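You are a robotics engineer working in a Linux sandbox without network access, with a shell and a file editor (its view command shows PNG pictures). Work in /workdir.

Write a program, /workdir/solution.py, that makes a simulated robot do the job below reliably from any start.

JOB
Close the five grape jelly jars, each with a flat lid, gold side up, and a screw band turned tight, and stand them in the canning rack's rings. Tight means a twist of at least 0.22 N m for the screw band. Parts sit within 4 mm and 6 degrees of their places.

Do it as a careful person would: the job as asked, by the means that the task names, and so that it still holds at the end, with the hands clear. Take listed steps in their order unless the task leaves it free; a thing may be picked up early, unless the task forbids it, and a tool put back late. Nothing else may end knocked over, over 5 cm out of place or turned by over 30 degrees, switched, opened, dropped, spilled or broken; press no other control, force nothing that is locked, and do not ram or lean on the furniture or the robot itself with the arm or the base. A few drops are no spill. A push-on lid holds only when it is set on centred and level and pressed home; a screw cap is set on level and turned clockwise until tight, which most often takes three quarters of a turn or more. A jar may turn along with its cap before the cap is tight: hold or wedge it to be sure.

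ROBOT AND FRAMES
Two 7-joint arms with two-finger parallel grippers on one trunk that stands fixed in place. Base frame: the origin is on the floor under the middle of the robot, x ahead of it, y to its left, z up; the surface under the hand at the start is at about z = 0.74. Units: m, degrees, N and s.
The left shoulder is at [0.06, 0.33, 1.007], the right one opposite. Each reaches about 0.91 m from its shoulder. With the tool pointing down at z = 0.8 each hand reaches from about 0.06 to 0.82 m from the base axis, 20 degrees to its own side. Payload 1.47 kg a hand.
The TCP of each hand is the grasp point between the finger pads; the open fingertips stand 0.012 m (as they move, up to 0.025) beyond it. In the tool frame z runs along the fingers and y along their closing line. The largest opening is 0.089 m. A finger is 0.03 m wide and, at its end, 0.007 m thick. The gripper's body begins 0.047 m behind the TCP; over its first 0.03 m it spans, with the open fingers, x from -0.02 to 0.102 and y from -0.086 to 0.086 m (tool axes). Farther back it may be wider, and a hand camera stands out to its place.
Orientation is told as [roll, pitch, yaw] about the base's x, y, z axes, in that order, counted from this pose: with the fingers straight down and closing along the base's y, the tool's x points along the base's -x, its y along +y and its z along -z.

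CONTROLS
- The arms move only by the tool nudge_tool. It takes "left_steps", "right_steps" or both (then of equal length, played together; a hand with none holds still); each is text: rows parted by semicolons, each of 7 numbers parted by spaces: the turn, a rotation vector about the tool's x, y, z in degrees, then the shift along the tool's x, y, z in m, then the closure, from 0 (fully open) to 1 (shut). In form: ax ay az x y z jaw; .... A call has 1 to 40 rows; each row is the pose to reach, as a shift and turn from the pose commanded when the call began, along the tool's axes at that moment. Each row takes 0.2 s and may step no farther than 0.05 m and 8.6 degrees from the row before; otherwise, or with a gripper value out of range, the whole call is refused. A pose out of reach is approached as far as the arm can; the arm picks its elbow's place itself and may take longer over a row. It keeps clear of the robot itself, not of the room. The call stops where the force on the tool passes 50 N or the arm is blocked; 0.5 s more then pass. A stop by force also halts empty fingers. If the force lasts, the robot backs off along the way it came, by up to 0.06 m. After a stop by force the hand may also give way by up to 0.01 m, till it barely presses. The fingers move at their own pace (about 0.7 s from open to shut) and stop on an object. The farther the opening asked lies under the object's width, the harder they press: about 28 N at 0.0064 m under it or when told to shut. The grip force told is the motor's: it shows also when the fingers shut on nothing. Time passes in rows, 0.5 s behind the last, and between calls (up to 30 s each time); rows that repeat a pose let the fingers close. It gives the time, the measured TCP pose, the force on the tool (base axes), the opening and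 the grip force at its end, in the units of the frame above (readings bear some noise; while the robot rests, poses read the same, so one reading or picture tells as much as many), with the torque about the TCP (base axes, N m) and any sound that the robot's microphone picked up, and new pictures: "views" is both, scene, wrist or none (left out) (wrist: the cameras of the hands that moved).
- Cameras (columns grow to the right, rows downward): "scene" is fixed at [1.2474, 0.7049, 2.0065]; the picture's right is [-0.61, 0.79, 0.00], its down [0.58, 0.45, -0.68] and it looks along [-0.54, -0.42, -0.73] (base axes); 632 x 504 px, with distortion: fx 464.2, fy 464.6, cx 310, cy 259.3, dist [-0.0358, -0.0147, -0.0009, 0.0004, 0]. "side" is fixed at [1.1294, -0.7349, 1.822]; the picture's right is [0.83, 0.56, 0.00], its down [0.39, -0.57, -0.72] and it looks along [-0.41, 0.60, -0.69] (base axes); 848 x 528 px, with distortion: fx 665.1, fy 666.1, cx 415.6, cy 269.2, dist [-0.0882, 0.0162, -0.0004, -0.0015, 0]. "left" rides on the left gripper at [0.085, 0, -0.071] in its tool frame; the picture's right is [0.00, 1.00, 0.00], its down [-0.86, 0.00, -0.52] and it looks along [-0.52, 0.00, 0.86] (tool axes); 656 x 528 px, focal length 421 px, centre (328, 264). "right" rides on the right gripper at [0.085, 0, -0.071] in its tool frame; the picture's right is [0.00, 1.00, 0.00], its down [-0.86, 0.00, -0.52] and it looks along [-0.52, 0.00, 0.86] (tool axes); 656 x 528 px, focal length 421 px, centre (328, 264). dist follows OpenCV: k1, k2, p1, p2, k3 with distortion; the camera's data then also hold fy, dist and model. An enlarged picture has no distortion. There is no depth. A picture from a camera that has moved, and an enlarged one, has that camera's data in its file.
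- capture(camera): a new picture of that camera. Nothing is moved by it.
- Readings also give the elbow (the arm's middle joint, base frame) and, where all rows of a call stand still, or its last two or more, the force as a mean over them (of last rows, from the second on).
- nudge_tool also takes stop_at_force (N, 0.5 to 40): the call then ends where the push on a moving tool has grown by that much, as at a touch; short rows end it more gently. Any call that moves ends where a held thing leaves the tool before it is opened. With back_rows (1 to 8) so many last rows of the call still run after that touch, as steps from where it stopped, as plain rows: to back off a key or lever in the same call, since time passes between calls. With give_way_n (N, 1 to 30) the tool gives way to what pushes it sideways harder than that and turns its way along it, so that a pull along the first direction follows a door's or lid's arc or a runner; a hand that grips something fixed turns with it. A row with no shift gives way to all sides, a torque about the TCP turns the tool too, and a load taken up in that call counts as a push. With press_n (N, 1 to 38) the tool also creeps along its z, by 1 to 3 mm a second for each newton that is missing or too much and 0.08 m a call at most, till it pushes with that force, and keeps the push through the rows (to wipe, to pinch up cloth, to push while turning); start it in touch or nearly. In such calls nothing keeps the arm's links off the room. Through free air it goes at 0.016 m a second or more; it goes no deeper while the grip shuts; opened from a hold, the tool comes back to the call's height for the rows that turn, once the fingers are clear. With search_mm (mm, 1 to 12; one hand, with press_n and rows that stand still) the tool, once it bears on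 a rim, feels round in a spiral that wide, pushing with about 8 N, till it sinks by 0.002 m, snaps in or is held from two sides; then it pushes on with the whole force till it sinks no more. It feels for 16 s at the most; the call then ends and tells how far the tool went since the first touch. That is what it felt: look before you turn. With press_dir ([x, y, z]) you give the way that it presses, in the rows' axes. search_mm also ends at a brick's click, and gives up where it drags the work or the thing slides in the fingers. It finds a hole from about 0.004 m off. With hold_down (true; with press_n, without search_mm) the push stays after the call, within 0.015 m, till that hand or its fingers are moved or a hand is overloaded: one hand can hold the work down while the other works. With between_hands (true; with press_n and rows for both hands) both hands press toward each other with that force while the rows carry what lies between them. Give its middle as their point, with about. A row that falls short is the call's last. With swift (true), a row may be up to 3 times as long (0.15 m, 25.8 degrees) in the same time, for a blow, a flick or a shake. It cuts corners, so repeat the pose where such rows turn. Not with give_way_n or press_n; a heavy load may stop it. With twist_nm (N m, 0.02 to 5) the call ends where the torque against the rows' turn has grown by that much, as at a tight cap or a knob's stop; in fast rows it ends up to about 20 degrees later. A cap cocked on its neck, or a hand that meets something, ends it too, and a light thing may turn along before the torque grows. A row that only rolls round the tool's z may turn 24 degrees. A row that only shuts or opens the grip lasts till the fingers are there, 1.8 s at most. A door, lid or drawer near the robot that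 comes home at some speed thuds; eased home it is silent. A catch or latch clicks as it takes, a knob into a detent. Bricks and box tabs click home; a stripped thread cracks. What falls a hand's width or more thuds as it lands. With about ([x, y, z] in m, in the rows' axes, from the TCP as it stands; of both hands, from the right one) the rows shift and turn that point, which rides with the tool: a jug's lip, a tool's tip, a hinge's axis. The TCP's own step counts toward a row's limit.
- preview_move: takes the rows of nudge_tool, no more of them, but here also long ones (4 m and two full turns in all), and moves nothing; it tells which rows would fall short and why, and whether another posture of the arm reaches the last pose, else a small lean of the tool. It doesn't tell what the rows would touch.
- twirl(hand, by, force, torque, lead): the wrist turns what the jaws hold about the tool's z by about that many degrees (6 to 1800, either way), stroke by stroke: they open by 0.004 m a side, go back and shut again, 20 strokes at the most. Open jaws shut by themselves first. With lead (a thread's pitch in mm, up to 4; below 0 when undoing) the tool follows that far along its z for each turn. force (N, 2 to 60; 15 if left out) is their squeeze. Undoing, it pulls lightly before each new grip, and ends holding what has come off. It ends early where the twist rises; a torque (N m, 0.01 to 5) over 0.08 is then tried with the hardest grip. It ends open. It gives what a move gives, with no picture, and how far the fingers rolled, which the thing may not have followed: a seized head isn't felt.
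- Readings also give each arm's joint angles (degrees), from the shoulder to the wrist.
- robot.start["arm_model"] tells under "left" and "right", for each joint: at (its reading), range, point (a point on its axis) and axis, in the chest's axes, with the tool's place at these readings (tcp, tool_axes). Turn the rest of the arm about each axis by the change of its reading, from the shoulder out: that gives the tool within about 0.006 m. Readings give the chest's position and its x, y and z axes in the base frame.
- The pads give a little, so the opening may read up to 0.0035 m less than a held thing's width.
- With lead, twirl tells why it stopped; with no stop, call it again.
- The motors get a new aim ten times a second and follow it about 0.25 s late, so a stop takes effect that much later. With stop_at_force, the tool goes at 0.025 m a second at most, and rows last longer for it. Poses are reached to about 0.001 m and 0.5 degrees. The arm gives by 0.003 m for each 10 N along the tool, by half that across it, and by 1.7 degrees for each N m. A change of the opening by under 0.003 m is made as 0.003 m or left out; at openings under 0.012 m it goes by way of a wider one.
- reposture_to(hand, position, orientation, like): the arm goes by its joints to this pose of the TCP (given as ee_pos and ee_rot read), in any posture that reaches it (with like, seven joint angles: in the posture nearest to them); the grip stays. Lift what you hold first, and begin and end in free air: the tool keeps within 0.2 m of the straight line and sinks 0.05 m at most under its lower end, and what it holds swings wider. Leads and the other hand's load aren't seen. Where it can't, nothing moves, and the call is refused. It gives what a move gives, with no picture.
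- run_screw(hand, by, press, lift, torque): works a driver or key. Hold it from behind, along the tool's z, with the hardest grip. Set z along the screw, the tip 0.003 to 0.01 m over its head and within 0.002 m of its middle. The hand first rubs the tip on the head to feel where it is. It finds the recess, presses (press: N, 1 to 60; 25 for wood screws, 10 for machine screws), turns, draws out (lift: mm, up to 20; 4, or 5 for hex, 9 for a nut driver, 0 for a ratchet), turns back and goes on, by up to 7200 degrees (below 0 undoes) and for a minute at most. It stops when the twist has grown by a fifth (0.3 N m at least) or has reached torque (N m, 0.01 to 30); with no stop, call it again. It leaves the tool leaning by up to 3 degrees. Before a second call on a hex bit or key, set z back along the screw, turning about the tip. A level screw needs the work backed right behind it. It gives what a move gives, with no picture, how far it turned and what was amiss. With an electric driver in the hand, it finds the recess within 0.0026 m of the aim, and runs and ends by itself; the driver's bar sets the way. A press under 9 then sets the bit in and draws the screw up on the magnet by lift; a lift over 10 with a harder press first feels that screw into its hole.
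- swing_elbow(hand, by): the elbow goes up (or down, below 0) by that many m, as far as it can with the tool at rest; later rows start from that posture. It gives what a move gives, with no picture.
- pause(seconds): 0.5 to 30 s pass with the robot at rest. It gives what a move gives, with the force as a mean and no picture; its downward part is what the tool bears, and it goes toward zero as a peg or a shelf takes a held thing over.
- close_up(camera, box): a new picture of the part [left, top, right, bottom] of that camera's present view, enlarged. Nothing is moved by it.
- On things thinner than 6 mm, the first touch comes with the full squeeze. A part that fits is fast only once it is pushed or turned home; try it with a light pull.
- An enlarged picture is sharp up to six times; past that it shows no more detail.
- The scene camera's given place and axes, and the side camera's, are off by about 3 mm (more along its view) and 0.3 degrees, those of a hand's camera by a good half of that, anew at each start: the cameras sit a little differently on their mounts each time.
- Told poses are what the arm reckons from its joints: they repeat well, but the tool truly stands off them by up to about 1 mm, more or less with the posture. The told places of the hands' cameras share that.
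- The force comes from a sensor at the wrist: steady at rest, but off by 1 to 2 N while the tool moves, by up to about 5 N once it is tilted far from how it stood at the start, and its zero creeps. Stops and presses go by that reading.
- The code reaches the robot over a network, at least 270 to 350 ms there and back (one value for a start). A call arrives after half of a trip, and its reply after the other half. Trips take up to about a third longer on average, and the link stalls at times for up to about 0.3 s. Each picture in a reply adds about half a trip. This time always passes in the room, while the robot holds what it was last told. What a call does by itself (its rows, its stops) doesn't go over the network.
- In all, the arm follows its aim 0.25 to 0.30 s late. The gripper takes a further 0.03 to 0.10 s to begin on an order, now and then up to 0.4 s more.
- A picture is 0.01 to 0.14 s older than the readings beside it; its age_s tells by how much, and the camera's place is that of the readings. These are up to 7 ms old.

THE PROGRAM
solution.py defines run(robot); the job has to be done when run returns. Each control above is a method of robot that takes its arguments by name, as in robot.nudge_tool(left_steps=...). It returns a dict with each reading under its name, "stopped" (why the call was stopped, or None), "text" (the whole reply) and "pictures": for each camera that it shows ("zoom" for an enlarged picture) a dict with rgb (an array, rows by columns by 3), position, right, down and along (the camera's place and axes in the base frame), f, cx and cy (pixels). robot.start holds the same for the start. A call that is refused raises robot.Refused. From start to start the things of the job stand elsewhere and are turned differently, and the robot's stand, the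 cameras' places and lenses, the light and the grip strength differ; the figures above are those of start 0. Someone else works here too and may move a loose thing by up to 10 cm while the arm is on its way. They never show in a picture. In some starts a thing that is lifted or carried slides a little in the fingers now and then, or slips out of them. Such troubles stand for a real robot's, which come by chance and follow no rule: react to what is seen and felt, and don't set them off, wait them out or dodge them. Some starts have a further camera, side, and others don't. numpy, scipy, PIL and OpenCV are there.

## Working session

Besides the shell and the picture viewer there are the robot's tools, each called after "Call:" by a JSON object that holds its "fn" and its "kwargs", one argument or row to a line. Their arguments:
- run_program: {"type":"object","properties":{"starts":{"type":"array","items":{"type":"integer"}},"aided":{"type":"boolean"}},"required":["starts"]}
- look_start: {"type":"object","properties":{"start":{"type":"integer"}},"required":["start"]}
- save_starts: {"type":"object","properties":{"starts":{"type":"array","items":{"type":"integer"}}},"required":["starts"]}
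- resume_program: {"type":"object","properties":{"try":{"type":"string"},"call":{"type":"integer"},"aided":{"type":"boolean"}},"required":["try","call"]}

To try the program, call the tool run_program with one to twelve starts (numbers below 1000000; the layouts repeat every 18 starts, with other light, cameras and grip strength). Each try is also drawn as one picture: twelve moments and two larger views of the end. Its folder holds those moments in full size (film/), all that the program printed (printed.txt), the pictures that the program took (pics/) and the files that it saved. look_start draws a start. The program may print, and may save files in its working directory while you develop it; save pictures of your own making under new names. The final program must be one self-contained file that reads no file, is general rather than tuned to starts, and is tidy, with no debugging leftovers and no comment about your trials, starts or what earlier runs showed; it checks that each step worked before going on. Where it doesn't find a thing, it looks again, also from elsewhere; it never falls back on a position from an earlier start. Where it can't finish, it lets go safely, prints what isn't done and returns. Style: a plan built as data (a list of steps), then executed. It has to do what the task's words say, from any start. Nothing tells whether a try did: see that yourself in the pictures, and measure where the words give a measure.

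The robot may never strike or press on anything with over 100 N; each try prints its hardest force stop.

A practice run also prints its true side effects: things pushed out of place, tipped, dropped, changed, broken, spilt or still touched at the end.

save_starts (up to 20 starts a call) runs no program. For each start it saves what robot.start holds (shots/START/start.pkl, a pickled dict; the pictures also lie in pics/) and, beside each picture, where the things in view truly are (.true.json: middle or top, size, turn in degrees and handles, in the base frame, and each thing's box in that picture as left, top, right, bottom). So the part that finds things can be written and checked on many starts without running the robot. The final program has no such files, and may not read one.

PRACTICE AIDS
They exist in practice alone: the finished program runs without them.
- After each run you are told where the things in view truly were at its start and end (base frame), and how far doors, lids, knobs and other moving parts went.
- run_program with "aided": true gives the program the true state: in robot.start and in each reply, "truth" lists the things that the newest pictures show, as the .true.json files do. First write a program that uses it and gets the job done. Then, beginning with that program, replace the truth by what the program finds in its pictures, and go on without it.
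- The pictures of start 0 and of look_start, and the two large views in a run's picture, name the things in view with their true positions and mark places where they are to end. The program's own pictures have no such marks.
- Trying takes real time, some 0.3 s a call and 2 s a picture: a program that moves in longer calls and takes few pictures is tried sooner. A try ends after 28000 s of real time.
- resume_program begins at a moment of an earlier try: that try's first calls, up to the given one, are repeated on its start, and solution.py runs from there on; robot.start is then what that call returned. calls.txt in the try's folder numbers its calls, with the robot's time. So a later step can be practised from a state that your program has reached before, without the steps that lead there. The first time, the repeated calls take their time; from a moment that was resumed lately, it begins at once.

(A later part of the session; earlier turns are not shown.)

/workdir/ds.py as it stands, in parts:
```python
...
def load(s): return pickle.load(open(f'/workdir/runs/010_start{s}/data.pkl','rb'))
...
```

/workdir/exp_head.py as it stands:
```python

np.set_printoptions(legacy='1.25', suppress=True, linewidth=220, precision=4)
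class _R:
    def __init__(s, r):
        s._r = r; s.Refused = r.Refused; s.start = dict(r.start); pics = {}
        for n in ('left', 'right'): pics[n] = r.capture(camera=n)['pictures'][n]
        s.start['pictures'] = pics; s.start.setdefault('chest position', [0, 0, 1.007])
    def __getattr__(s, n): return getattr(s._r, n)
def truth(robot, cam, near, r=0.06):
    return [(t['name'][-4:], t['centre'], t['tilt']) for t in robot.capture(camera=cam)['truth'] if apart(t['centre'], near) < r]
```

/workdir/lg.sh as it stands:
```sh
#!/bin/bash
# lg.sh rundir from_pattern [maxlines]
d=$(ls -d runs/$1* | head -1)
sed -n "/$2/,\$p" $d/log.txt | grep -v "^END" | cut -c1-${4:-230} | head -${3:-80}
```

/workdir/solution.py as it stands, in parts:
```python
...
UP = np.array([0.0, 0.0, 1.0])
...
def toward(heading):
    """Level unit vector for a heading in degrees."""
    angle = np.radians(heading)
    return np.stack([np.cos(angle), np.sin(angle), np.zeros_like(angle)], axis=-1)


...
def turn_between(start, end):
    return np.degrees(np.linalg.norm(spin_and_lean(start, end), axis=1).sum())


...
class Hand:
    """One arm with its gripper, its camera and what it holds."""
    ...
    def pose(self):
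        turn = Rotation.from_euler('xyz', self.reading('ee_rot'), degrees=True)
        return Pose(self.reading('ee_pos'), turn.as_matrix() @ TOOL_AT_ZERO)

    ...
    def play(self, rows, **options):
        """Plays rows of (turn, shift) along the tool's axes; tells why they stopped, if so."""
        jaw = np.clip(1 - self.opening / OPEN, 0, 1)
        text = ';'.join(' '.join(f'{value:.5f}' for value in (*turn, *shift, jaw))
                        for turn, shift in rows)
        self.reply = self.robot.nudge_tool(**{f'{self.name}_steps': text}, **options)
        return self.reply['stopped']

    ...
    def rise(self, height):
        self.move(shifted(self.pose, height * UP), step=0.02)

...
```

Call:
{"fn": "resume_program", "kwargs": {
  "try": "013_start0",
  "call": 93,
  "aided": true
}}

```text
start 0: the program ran to its end; ended at 347 s after 89 calls; force stops 0; side effects: jl band0 is still touched; picture: runs/014_start0/film.png
truly, at the start (base frame, m): canning rack middle [0.669, 0.177, 0.771], turned -92.0 degrees; grape jelly jar middle [0.499, 0.5, 0.796], turned 160.0 degrees; flat lid middle [0.67, -0.005, 0.758], turned -90.0 degrees; grape jelly jar middle [0.59, 0.371, 0.796], turned 11.0 degrees; flat lid middle [0.67, -0.095, 0.758], turned -90.0 degrees; grape jelly jar middle [0.61, 0.47, 0.796], turned -90.0 degrees; flat lid middle [0.67, -0.185, 0.758], turned -90.0 degrees; grape jelly jar middle [0.729, 0.579, 0.796], turned -150.0 degrees; flat lid middle [0.751, -0.05, 0.758], turned -90.0 degrees; grape jelly jar middle [0.688, 0.39, 0.796], turned -98.0 degrees; flat lid middle [0.751, -0.14, 0.758], turned -90.0 degrees; screw band middle [0.508, -0.005, 0.757], turned -90.0 degrees; screw band middle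 [0.508, -0.095, 0.757], turned -90.0 degrees; screw band middle [0.508, -0.185, 0.757], turned -90.0 degrees; screw band middle [0.588, -0.05, 0.757], turned -90.0 degrees; screw band middle [0.588, -0.18, 0.757], turned 177.0 degrees
truly, at the end (base frame, m): canning rack middle [0.669, 0.177, 0.771], turned -92.0 degrees; grape jelly jar middle [0.499, 0.5, 0.796], turned 160.0 degrees; flat lid middle [0.482, 0.123, 0.836], turned -102.0 degrees; grape jelly jar middle [0.482, 0.122, 0.788], turned 10.0 degrees; flat lid middle [0.67, -0.095, 0.758], turned -90.0 degrees; grape jelly jar middle [0.61, 0.47, 0.796], turned -90.0 degrees; flat lid middle [0.67, -0.185, 0.758], turned -90.0 degrees; grape jelly jar middle [0.729, 0.579, 0.796], turned -150.0 degrees; flat lid middle [0.751, -0.05, 0.758], turned -90.0 degrees; grape jelly jar middle [0.688, 0.39, 0.796], turned -98.0 degrees; flat lid middle [0.751, -0.14, 0.758], turned -90.0 degrees; screw band middle [0.481, 0.117, 0.856], turned 10.0 degrees; screw band middle [0.508, -0.095, 0.757], turned -90.0 degrees; screw band middle [0.508, -0.185, 0.757], turned -90.0 degrees; screw band middle [0.588, -0.05, 0.757], turned -90.0 degrees; screw band middle [0.588, -0.18, 0.757], turned 177.0 degrees
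484, 0.12, 0.836], 0), (' jar', [0.483, 0.119, 0.788], 0), ('band', [0.484, 0.12, 0.841], 5)]
(-1.5, 0) at [-1.2 -0.3 -8. ] True F [-0.2  0.   0. ] T [ 0.   -0.03  0.  ] [(' lid', [0.485, 0.119, 0.836], 0), (' jar', [0.483, 0.119, 0.788], 0), ('band', [0.482, 0.12, 0.849], 2)]
(0, 1.5) at [ 0.1  1.5 -9.9] True F [-0.2 -0.1  0.6] T [ 0.    0.   -0.01] [(' lid', [0.485, 0.119, 0.836], 1), (' jar', [0.483, 0.119, 0.788], 0), ('band', [0.484, 0.122, 0.846], 2)]
(0, -1.5) at [  0.2  -2.1 -18.8] True F [-0.5 -0.6  0.5] T [ 0.06 -0.02  0.  ] [(' lid', [0.484, 0.118, 0.836], 1), (' jar', [0.483, 0.118, 0.788], 1), ('band', [0.484, 0.118, 0.838], 1)]
(2, 0) at [ 2.5  0.9 -9.4] True F [0.1 0.  0.9] T [0.   0.01 0.  ] [(' lid', [0.484, 0.123, 0.837], 3), (' jar', [0.484, 0.121, 0.788], 0), ('band', [0.486, 0.121, 0.847], 2)]
(-2, 0) at [ -2.    0.6 -10.1] True F [ 0.1  0.1 -0.1] T [-0.02  0.03  0.01] [(' lid', [0.484, 0.123, 0.836], 0), (' jar', [0.484, 0.121, 0.788], 0), ('band', [0.482, 0.121, 0.847], 0)]
(0, 2) at [ -0.1   2.  -18.8] True F [ 0.6 -0.2  0. ] T [ 0.06  0.   -0.01] [(' lid', [0.483, 0.122, 0.836], 0), (' jar', [0.483, 0.122, 0.788], 0), ('band', [0.483, 0.122, 0.837], 1)]
(0, -2) at [  0.2  -2.5 -10.5] True F [-0.3 -0.3  0.7] T [ 0.05 -0.02  0.01] [(' lid', [0.481, 0.123, 0.836], 0), (' jar', [0.482, 0.122, 0.788], 0), ('band', [0.484, 0.118, 0.846], 0)]
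(2.5, 0) at [  3.2   0.2 -10.3] True F [-0.2 -0.2  0.9] T [ 0.02 -0.02  0.01] [(' lid', [0.482, 0.123, 0.836], 0), (' jar', [0.482, 0.122, 0.788], 0), ('band', [0.486, 0.121, 0.846], 0)]
(-2.5, 0) at [ -2.5  -0.1 -10.2] True F [-0.1  0.   0.6] T [ 0.   -0.01  0.01] [(' lid', [0.482, 0.124, 0.836], 0), (' jar', [0.482, 0.122, 0.788], 0), ('band', [0.481, 0.12, 0.846], 0)]
(0, 2.5) at [  0.3   2.5 -10.3] True F [-0.3  0.   0.8] T [ 0.03 -0.05  0.01] [(' lid', [0.481, 0.124, 0.836], 0), (' jar', [0.482, 0.122, 0.788], 0), ('band', [0.484, 0.123, 0.846], 0)]
(0, -2.5) at [  0.1  -2.2 -10.3] True F [ 0.  -0.3  0.6] T [ 0.07 -0.02  0.  ] [(' lid', [0.482, 0.124, 0.836], 0), (' jar', [0.482, 0.122, 0.788], 0), ('band', [0.483, 0.118, 0.846], 0)]
(3, 3) at [  3.2   3.3 -10.3] True F [ 0.2 -0.2  0.8] T [0.03 0.   0.  ] [(' lid', [0.482, 0.124, 0.836], 0), (' jar', [0.482, 0.122, 0.788], 0), ('band', [0.486, 0.124, 0.846], 0)]
(-3, -3) at [ -3.6  -3.  -10.2] True F [-0.4 -0.1  0.8] T [ 0.03 -0.05  0.01] [(' lid', [0.482, 0.123, 0.836], 0), (' jar', [0.482, 0.122, 0.788], 0), ('band', [0.48, 0.117, 0.846], 0)]
```

```bash
cd /workdir && head -7 runs/014*/printed.txt; grep -n "centre\|size" shots/0/pics/000_scene.true.json | head -0; python3 - <<'E'
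import json
t=json.load(open('/workdir/shots/0/pics/000_scene.true.json'))
t=t if isinstance(t,list) else t.get('things',t)
seen=set()
for x in t:
    if x['name'] not in seen: seen.add(x['name']); print(x)
E
```

```text
[(' lid', [0.484, 0.119, 0.836], 0), (' jar', [0.483, 0.119, 0.788], 0), ('band', [0.481, 0.119, 0.857], 1)]
(0, 0) at [ -0.6  -0.7 -12.8] True F [ 0.1 -0.1  0.1] T [-0.03  0.01 -0.01] [(' lid', [0.483, 0.12, 0.836], 0), (' jar', [0.483, 0.119, 0.788], 0), ('band', [0.483, 0.12, 0.844], 0)]
(1, 0) at [  1.2   0.5 -10.4] True F [-0.2  0.   0.4] T [ 0.   -0.03  0.  ] [(' lid', [0.484, 0.12, 0.836], 0), (' jar', [0.483, 0.119, 0.788], 0), ('band', [0.485, 0.121, 0.846], 1)]
(-1, 0) at [ -0.5  -1.1 -14.6] True F [ 0.2 -0.3 -0.1] T [-0.11  0.03 -0.01] [(' lid', [0.483, 0.12, 0.836], 0), (' jar', [0.483, 0.119, 0.788], 0), ('band', [0.483, 0.12, 0.842], 1)]
(0, 1) at [ -0.4   1.4 -11.7] True F [0.  0.2 0.7] T [-0.06 -0.02  0.  ] [(' lid', [0.483, 0.121, 0.837], 1), (' jar', [0.483, 0.119, 0.788], 0), ('band', [0.483, 0.122, 0.844], 1)]
(0, -1) at [  0.3  -1.5 -14.7] True F [ 0.2  0.  -0.1] T [0.01 0.04 0.  ] [(' lid', [0.484, 0.119, 0.836], 0), (' jar', [0.483, 0.119, 0.788], 0), ('band', [0.484, 0.119, 0.841], 2)]
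(1.5, 0) at [  1.1  -0.1 -15.4] True F [0.1 0.  0.4] T [0.   0.02 0.01] [(' lid', [0.484, 0.12, 0.836], 0), (' jar', [0.483, 0.119, 0.788], 0), ('band', [0.484, 0.12, 0.841], 5)]
{'name': 'canning rack', 'centre': [0.669, 0.177, 0.771], 'size': [0.249, 0.226, 0.062], 'yaw': -92.0, 'tilt': 0, 'foot_top_z': [0.74, 0.802], 'box': [257, 314, 330, 383]}
{'name': 'grape jelly jar', 'centre': [0.499, 0.5, 0.796], 'size': [0.064, 0.064, 0.096], 'yaw': 160.0, 'tilt': 0, 'foot_top_z': [0.748, 0.844], 'box': [400, 342, 425, 376]}
{'name': 'flat lid', 'centre': [0.67, -0.005, 0.758], 'size': [0.06, 0.06, 0.004], 'yaw': -90.0, 'tilt': 0, 'foot_top_z': [0.756, 0.76], 'box': [241, 312, 259, 326]}
{'name': 'screw band', 'centre': [0.508, -0.005, 0.757], 'size': [0.066, 0.066, 0.018], 'yaw': -90.0, 'tilt': 0, 'foot_top_z': [0.748, 0.765], 'box': [272, 281, 291, 298]}
```

```bash
cd /workdir && cat > x2.py <<'E'
def run(robot):
    robot = _R(robot); h = Hand(robot, 'right'); h.opening = 0.0
    h.rise(0.01)
    rng = np.random.default_rng(0)
    for size, rows, opt in [(0,1,{}),(0.3,1,{}),(0.6,1,{}),(1.5,1,{}),(4,1,{}),(4,4,{}),(4,4,{'stop_at_force':5}),(4,8,{})]:
        E=[];R=[]
        for k in range(8):
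            p=h.pose
            d = size*1e-3*(toward(rng.uniform(0,360)) if size<2 else UP*(-1)**k)
            n=rows//2 if rows==8 else rows
            h.play([(np.zeros(3), p.axes.T@d*min((i+1)/n,1)) for i in range(rows)], **opt)
            E.append((h.pose.position-p.position-d)*1e3); R.append(turn_between(p,h.pose))
        E=np.array(E)
        print(size,rows,opt,'rms',np.sqrt((E**2).mean(0)).round(2),'turn',np.round(np.mean(R),2), str(E[:,:2].round(1).tolist()).replace(' ',''))
E
cat src/[a-d]*.py exp_head.py x2.py > solution.py
```

```text
(no output)
```

Call:
{"fn": "resume_program", "kwargs": {
  "try": "013_start0",
  "call": 93,
  "aided": true
}}

```text
start 0: the program ran to its end; ended at 300 s after 67 calls; force stops 0; side effects: jl band0 is still touched; picture: runs/015_start0/film.png
truly, at the start (base frame, m): canning rack middle [0.669, 0.177, 0.771], turned -92.0 degrees; grape jelly jar middle [0.499, 0.5, 0.796], turned 160.0 degrees; flat lid middle [0.67, -0.005, 0.758], turned -90.0 degrees; grape jelly jar middle [0.59, 0.371, 0.796], turned 11.0 degrees; flat lid middle [0.67, -0.095, 0.758], turned -90.0 degrees; grape jelly jar middle [0.61, 0.47, 0.796], turned -90.0 degrees; flat lid middle [0.67, -0.185, 0.758], turned -90.0 degrees; grape jelly jar middle [0.729, 0.579, 0.796], turned -150.0 degrees; flat lid middle [0.751, -0.05, 0.758], turned -90.0 degrees; grape jelly jar middle [0.688, 0.39, 0.796], turned -98.0 degrees; flat lid middle [0.751, -0.14, 0.758], turned -90.0 degrees; screw band middle [0.508, -0.005, 0.757], turned -90.0 degrees; screw band middle [0.508, -0.095, 0.757], turned -90.0 degrees; screw band middle [0.508, -0.185, 0.757], turned -90.0 degrees; screw band middle [0.588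, -0.05, 0.757], turned -90.0 degrees; screw band middle [0.588, -0.18, 0.757], turned 177.0 degrees
truly, at the end (base frame, m): canning rack middle [0.669, 0.177, 0.771], turned -92.0 degrees; grape jelly jar middle [0.499, 0.5, 0.796], turned 160.0 degrees; flat lid middle [0.484, 0.119, 0.836], turned -104.0 degrees; grape jelly jar middle [0.483, 0.119, 0.788], turned 9.0 degrees; flat lid middle [0.67, -0.095, 0.758], turned -90.0 degrees; grape jelly jar middle [0.61, 0.47, 0.796], turned -90.0 degrees; flat lid middle [0.67, -0.185, 0.758], turned -90.0 degrees; grape jelly jar middle [0.729, 0.579, 0.796], turned -150.0 degrees; flat lid middle [0.751, -0.05, 0.758], turned -90.0 degrees; grape jelly jar middle [0.688, 0.39, 0.796], turned -98.0 degrees; flat lid middle [0.751, -0.14, 0.758], turned -90.0 degrees; screw band middle [0.478, 0.115, 0.867], turned 10.0 degrees; screw band middle [0.508, -0.095, 0.757], turned -90.0 degrees; screw band middle [0.508, -0.185, 0.757], turned -90.0 degrees; screw band middle [0.588, -0.05, 0.757], turned -90.0 degrees; screw band middle [0.588, -0.18, 0.757], turned 177.0 degrees
0 1 {} rms [0.   0.04 0.09] turn 0.0 [[0.0,0.1],[0.0,0.0],[0.0,0.0],[0.0,0.0],[0.0,0.0],[0.0,0.0],[0.0,0.0],[0.0,0.0]]
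0.3 1 {} rms [0.46 0.29 0.06] turn 0.0 [[0.3,0.1],[-0.3,0.1],[0.6,-0.6],[-0.3,0.1],[-0.2,0.2],[-0.4,-0.1],[0.1,0.3],[1.0,0.3]]
0.6 1 {} rms [0.42 0.39 0.32] turn 0.0 [[0.0,-0.2],[-0.6,-0.5],[-0.1,0.1],[0.5,-0.3],[0.3,0.5],[-0.6,-0.4],[0.3,0.5],[-0.4,-0.2]]
1.5 1 {} rms [0.43 0.68 0.33] turn 0.0 [[0.5,0.5],[-0.3,-0.9],[0.1,0.0],[0.2,-0.0],[-0.3,1.0],[0.8,-0.1],[-0.6,-1.1],[0.0,0.6]]
4 1 {} rms [0.32 0.22 0.56] turn 0.0 [[0.1,0.0],[-0.1,0.2],[0.3,-0.1],[-0.4,0.1],[0.3,0.1],[-0.2,-0.1],[0.2,-0.4],[-0.6,0.4]]
4 4 {} rms [0.42 0.5  0.72] turn 0.0 [[0.6,-0.5],[-0.1,0.1],[0.0,-0.2],[-0.1,0.0],[-0.6,0.8],[0.8,-1.0],[-0.1,0.2],[-0.1,-0.1]]
4 4 {'stop_at_force': 5} rms [0.12 0.15 0.97] turn 0.0 [[0.0,0.2],[-0.2,-0.2],[0.2,0.1],[-0.1,0.0],[0.0,0.2],[0.1,-0.1],[0.1,-0.2],[0.0,0.1]]
4 8 {} rms [0.23 0.14 0.2 ] turn 0.0 [[-0.3,0.1],[0.1,0.0],[-0.2,0.1],[0.2,0.1],[0.0,-0.2],[-0.5,0.2],[0.1,-0.2],[0.0,0.1]]
```

```bash
cd /workdir && cat > x2.py <<'E'
def run(robot):
    robot = _R(robot); h = Hand(robot, 'right'); h.opening = 0.0
    h.rise(0.01)
    rng = np.random.default_rng(0)
    for size, n, rows, opt in [(1,1,2,{}),(1,1,5,{}),(1,1,1,{'stop_at_force':5}),(1,1,3,{'stop_at_force':5}),(4,4,4,{'stop_at_force':5}),(4,4,5,{}),(4,4,8,{}),(10,8,8,{'stop_at_force':5})]:
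        E=[];R=[];C=h.pose.position;A=[]
        for k in range(14):
            p=h.pose
            d = size*1e-3*(toward(rng.uniform(0,360)) if size<2 else UP*(-1)**k)
            h.play([(np.zeros(3), p.axes.T@d*min((i+1)/n,1)) for i in range(rows)], **opt)
            C=C+d; A.append((h.pose.position-C)*1e3)
            E.append((h.pose.position-p.position-d)*1e3); R.append(turn_between(p,h.pose))
        E=np.array(E)
        print(size,n,rows,opt,'rms',np.sqrt((E**2).mean(0)).round(2),'cum std',np.std(A,0).round(2), str(np.array(A)[:,0].round(1).tolist()).replace(' ',''))
E
cat src/[a-d]*.py exp_head.py x2.py > solution.py
```

```text
(no output)
```

Call:
{"fn": "resume_program", "kwargs": {
  "try": "013_start0",
  "call": 93
}}

```text
start 0: the program ran to its end; ended at 415 s after 115 calls; force stops 0; side effects: jl band0 is still touched; picture: runs/016_start0/film.png
truly, at the start (base frame, m): canning rack middle [0.669, 0.177, 0.771], turned -92.0 degrees; grape jelly jar middle [0.499, 0.5, 0.796], turned 160.0 degrees; flat lid middle [0.67, -0.005, 0.758], turned -90.0 degrees; grape jelly jar middle [0.59, 0.371, 0.796], turned 11.0 degrees; flat lid middle [0.67, -0.095, 0.758], turned -90.0 degrees; grape jelly jar middle [0.61, 0.47, 0.796], turned -90.0 degrees; flat lid middle [0.67, -0.185, 0.758], turned -90.0 degrees; grape jelly jar middle [0.729, 0.579, 0.796], turned -150.0 degrees; flat lid middle [0.751, -0.05, 0.758], turned -90.0 degrees; grape jelly jar middle [0.688, 0.39, 0.796], turned -98.0 degrees; flat lid middle [0.751, -0.14, 0.758], turned -90.0 degrees; screw band middle [0.508, -0.005, 0.757], turned -90.0 degrees; screw band middle [0.508, -0.095, 0.757], turned -90.0 degrees; screw band middle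 [0.508, -0.185, 0.757], turned -90.0 degrees; screw band middle [0.588, -0.05, 0.757], turned -90.0 degrees; screw band middle [0.588, -0.18, 0.757], turned 177.0 degrees
truly, at the end (base frame, m): canning rack middle [0.669, 0.177, 0.771], turned -92.0 degrees; grape jelly jar middle [0.499, 0.5, 0.796], turned 160.0 degrees; flat lid middle [0.484, 0.119, 0.836], turned -104.0 degrees; grape jelly jar middle [0.483, 0.119, 0.788], turned 9.0 degrees; flat lid middle [0.67, -0.095, 0.758], turned -90.0 degrees; grape jelly jar middle [0.61, 0.47, 0.796], turned -90.0 degrees; flat lid middle [0.67, -0.185, 0.758], turned -90.0 degrees; grape jelly jar middle [0.729, 0.579, 0.796], turned -150.0 degrees; flat lid middle [0.751, -0.05, 0.758], turned -90.0 degrees; grape jelly jar middle [0.688, 0.39, 0.796], turned -98.0 degrees; flat lid middle [0.751, -0.14, 0.758], turned -90.0 degrees; screw band middle [0.482, 0.114, 0.867], turned 10.0 degrees; screw band middle [0.508, -0.095, 0.757], turned -90.0 degrees; screw band middle [0.508, -0.185, 0.757], turned -90.0 degrees; screw band middle [0.588, -0.05, 0.757], turned -90.0 degrees; screw band middle [0.588, -0.18, 0.757], turned 177.0 degrees
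1 1 2 {} rms [0.51 0.38 0.23] cum std [0.36 0.28 0.23] [-0.0,0.9,-0.1,0.0,0.2,-0.1,0.7,0.7,0.9,0.0,0.3,0.6,0.6,0.4]
1 1 5 {} rms [0.32 0.39 0.12] cum std [0.27 0.27 0.25] [-0.2,0.3,0.3,-0.3,-0.1,-0.2,-0.2,0.1,-0.0,-0.2,-0.4,0.3,0.2,0.6]
1 1 1 {'stop_at_force': 5} rms [0.26 0.49 0.23] cum std [0.21 0.33 0.28] [-0.2,-0.5,-0.3,-0.2,-0.8,-0.7,-0.6,-0.6,-0.4,-0.5,-0.8,-0.8,-0.6,-0.8]
1 1 3 {'stop_at_force': 5} rms [0.46 0.44 0.14] cum std [0.43 0.26 0.2 ] [0.8,0.7,0.1,0.8,0.1,-0.5,-0.1,-0.2,0.3,0.3,0.9,0.8,0.8,0.7]
4 4 4 {'stop_at_force': 5} rms [0.13 0.17 0.48] cum std [0.11 0.13 0.29] [0.0,-0.2,-0.2,-0.2,-0.4,-0.3,-0.3,-0.4,-0.4,-0.2,-0.4,-0.2,-0.3,-0.2]
4 4 5 {} rms [0.15 0.21 0.48] cum std [0.17 0.16 0.31] [-0.1,-0.2,-0.1,0.2,0.2,0.3,0.1,0.1,0.0,-0.2,-0.2,-0.3,0.0,-0.1]
4 4 8 {} rms [0.14 0.17 0.34] cum std [0.19 0.12 0.25] [0.1,0.0,-0.1,-0.1,0.0,-0.2,-0.3,-0.1,-0.3,-0.4,-0.5,-0.3,-0.5,-0.5]
10 8 8 {'stop_at_force': 5} rms [0.36 0.36 0.51] cum std [0.24 0.2  0.41] [0.7,0.3,0.8,1.2,0.5,0.4,0.8,0.6,0.6,0.4,0.3,0.4,0.4,0.4]
```

```bash
cd /workdir && grep "mount" runs/013*/log.txt; ./lg.sh 013 "== get ready" 20 150; python3 - <<'E'
import json,glob
for s in range(18):
    t=json.load(open(f'/workdir/shots/{s}/pics/000_scene.true.json'))
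    t=t if isinstance(t,list) else t.get('things',t)
    r=[x for x in t if 'rack' in x['name']][0]
    print(s,'rack',r['centre'][:2],'jars',' '.join('%.2f,%.2f'%tuple(x['centre'][:2]) for x in t if 'jar' in x['name']),'| bands y',max(x['centre'][1] for x in t if 'band' in x['name']), 'lids max d', round(max(((x['centre'][0]-.06)**2+(x['centre'][1]+.33)**2)**.5 for x in t if 'lid' in x['name']),2))
E
```

```text
   mount [-0.2 -2.  -1.5] [-0.04  0.03  0.01] misfit 0.65
   mount [-0.4  0.8  0.7] [ 0.02 -0.02 -0.02] misfit 0.27
== get ready call 0 real 0
1 repos l 1  t 4.0 [0.4503,0.4,1.0799] [0.1,9.9,179.8] [0.2,0.5,-0.3] tz -0.02 w 0.0888 0.0 [-3,-24,-7,124,-1,70,-9] 
2 repos r 1  t 7.7 [0.4496,-0.4002,1.0802] [-0.1,10.1,-179.9] [-0.1,-0.1,0.1] tz 0.0 w 0.0888 0.0 [-3,-24,-7,125,-1,70,-9] 
== find the things call 2 real 9
3 nudge r 1  t 9.0 [0.4497,-0.4,1.08] [-0.1,10.1,-179.8] [0.0,-0.1,0.2] tz -0.01 w 0.0888 0.1 [-3,-24,-7,125,-1,70,-9] 
4 repos r 1  t 11.6 [0.5398,-0.141,1.1708] [0.1,31.1,179.8] [0.0,0.0,0.2] tz -0.01 w 0.0888 0.0 [0,-14,23,109,-8,56,27] 
6 repos r 1  t 14.7 [0.4187,-0.432,1.0197] [-0.3,10.2,179.9] [-0.2,0.0,0.1] tz -0.01 w 0.0888 0.0 [-3,-29,-12,138,-4,61,-13] 
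7 nudge l 1  t 15.9 [0.4501,0.4001,1.0801] [0.0,9.9,-179.8] [0.2,0.2,-0.4] tz -0.01 w 0.0888 0.1 [-3,-24,-7,124,-1,70,-9] 
8 repos l 1  t 17.5 [0.5804,0.4304,1.1707] [-0.1,30.6,179.9] [0.4,1.0,-0.7] tz -0.08 w 0.0888 0.0 [-2,-12,-10,108,5,54,-14] 
10 repos l 1  t 20.2 [0.5601,0.1394,1.1698] [-0.1,30.7,-179.8] [0.7,0.4,-1.0] tz -0.04 w 0.0888 0.0 [-4,-11,26,105,-9,56,26] 
12 repos l 1  t 25.9 [0.4199,0.4305,1.02] [-0.1,10.0,-180.0] [-0.1,0.3,-0.6] tz -0.01 w 0.0888 0.0 [-3,-29,-12,137,-4,61,-12] 
== calibrate the right camera call 12 real 38
13 nudge r 15  t 29.8 [0.5044,-0.0067,0.8637] [0.3,-0.2,-143.8] [0.0,-0.2,0.4] tz 0.0 w 0.0888 0.1 [23,22,15,106,-7,53,5] 
   fit 14 band [ 0.5042 -0.0062  0.7647] tilt 0.4 score 0.75 moved [ 0.2  0.8 -0.8] ERR [-3.8 -1.2 -0.8] 0
15 nudge r 11  t 34.7 [0.468,-0.0319,0.8429] [-0.5,29.7,-144.0] [0.0,-0.1,-0.1] tz -0.01 w 0.0888 0.0 [26,8,8,145,-11,-3,8] 
   fit 16 band [ 0.5046 -0.0063  0.7627] tilt 0.5 score 0.8 moved [ 0.4 -0.2 -1.9] ERR [-3.4 -1.4 -2.8] 0
17 nudge r 19  t 40.3 [0.4938,0.0093,0.8709] [0.1,10.2,125.7] [0.0,0.1,0.1] tz -0.01 w 0.0888 0.1 [25,23,19,104,-21,57,109] 
   fit 18 band [ 0.5045 -0.0031  0.7643] tilt 0.2 score 0.75 moved [-0.1  3.2  1.6] ERR [-3.5  1.9 -1.2] 0
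19 nudge r 6  t 43.4 [0.5173,-0.0214,0.892] [-0.3,-10.0,126.5] [-0.2,-0.1,0.1] tz -0.01 w 0.0888 0.0 [11,22,22,104,2,57,84] 
   fit 20 band [ 0.5044 -0.003   0.7653] tilt 0.4 score 0.78 moved [-0.1  0.1  1. ] ERR [-3.6  2.  -0.2] 0
0 rack [0.669, 0.177] jars 0.50,0.50 0.59,0.37 0.61,0.47 0.73,0.58 0.69,0.39 | bands y -0.005 lids max d 0.75
1 rack [0.648, 0.135] jars 0.45,0.44 0.48,0.34 0.56,0.42 0.63,0.52 0.62,0.33 | bands y -0.055 lids max d 0.68
2 rack [0.629, 0.041] jars 0.50,0.42 0.47,0.25 0.56,0.32 0.67,0.42 0.64,0.24 | bands y -0.155 lids max d 0.65
3 rack [0.661, 0.201] jars 0.61,0.57 0.53,0.39 0.61,0.47 0.73,0.48 0.71,0.38 | bands y -0.005 lids max d 0.75
4 rack [0.71, 0.136] jars 0.64,0.51 0.62,0.33 0.66,0.42 0.80,0.51 0.75,0.35 | bands y -0.055 lids max d 0.78
5 rack [0.683, 0.189] jars 0.61,0.57 0.56,0.38 0.60,0.47 0.72,0.55 0.70,0.43 | bands y -0.005 lids max d 0.75
6 rack [0.627, 0.188] jars 0.46,0.50 0.50,0.37 0.56,0.47 0.70,0.57 0.64,0.38 | bands y -0.005 lids max d 0.7
7 rack [0.676, 0.076] jars 0.49,0.47 0.53,0.29 0.61,0.37 0.75,0.47 0.71,0.28 | bands y -0.105 lids max d 0.71
8 rack [0.593, 0.098] jars 0.46,0.42 0.47,0.30 0.57,0.38 0.65,0.47 0.65,0.29 | bands y -0.105 lids max d 0.67
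9 rack [0.716, 0.23] jars 0.58,0.62 0.56,0.44 0.65,0.54 0.87,0.60 0.75,0.51 | bands y 0.091 lids max d 0.81
10 rack [0.688, 0.134] jars 0.50,0.41 0.60,0.38 0.64,0.48 0.74,0.49 0.70,0.38 | bands y -0.055 lids max d 0.73
11 rack [0.71, 0.143] jars 0.59,0.52 0.57,0.39 0.66,0.42 0.78,0.47 0.76,0.35 | bands y 0.02 lids max d 0.78
12 rack [0.598, 0.164] jars 0.48,0.52 0.47,0.41 0.59,0.47 0.72,0.52 0.58,0.38 | bands y -0.055 lids max d 0.68
13 rack [0.733, 0.235] jars 0.54,0.62 0.52,0.44 0.60,0.53 0.73,0.59 0.69,0.46 | bands y 0.11 lids max d 0.77
14 rack [0.603, 0.148] jars 0.51,0.51 0.53,0.36 0.61,0.44 0.70,0.51 0.62,0.33 | bands y -0.055 lids max d 0.73
15 rack [0.61, 0.14] jars 0.48,0.50 0.46,0.40 0.56,0.42 0.70,0.50 0.58,0.31 | bands y -0.055 lids max d 0.68
16 rack [0.605, 0.175] jars 0.48,0.55 0.48,0.39 0.56,0.47 0.64,0.55 0.66,0.37 | bands y -0.005 lids max d 0.7
17 rack [0.624, 0.138] jars 0.45,0.44 0.53,0.33 0.56,0.42 0.70,0.50 0.65,0.36 | bands y 0.002 lids max d 0.68
```

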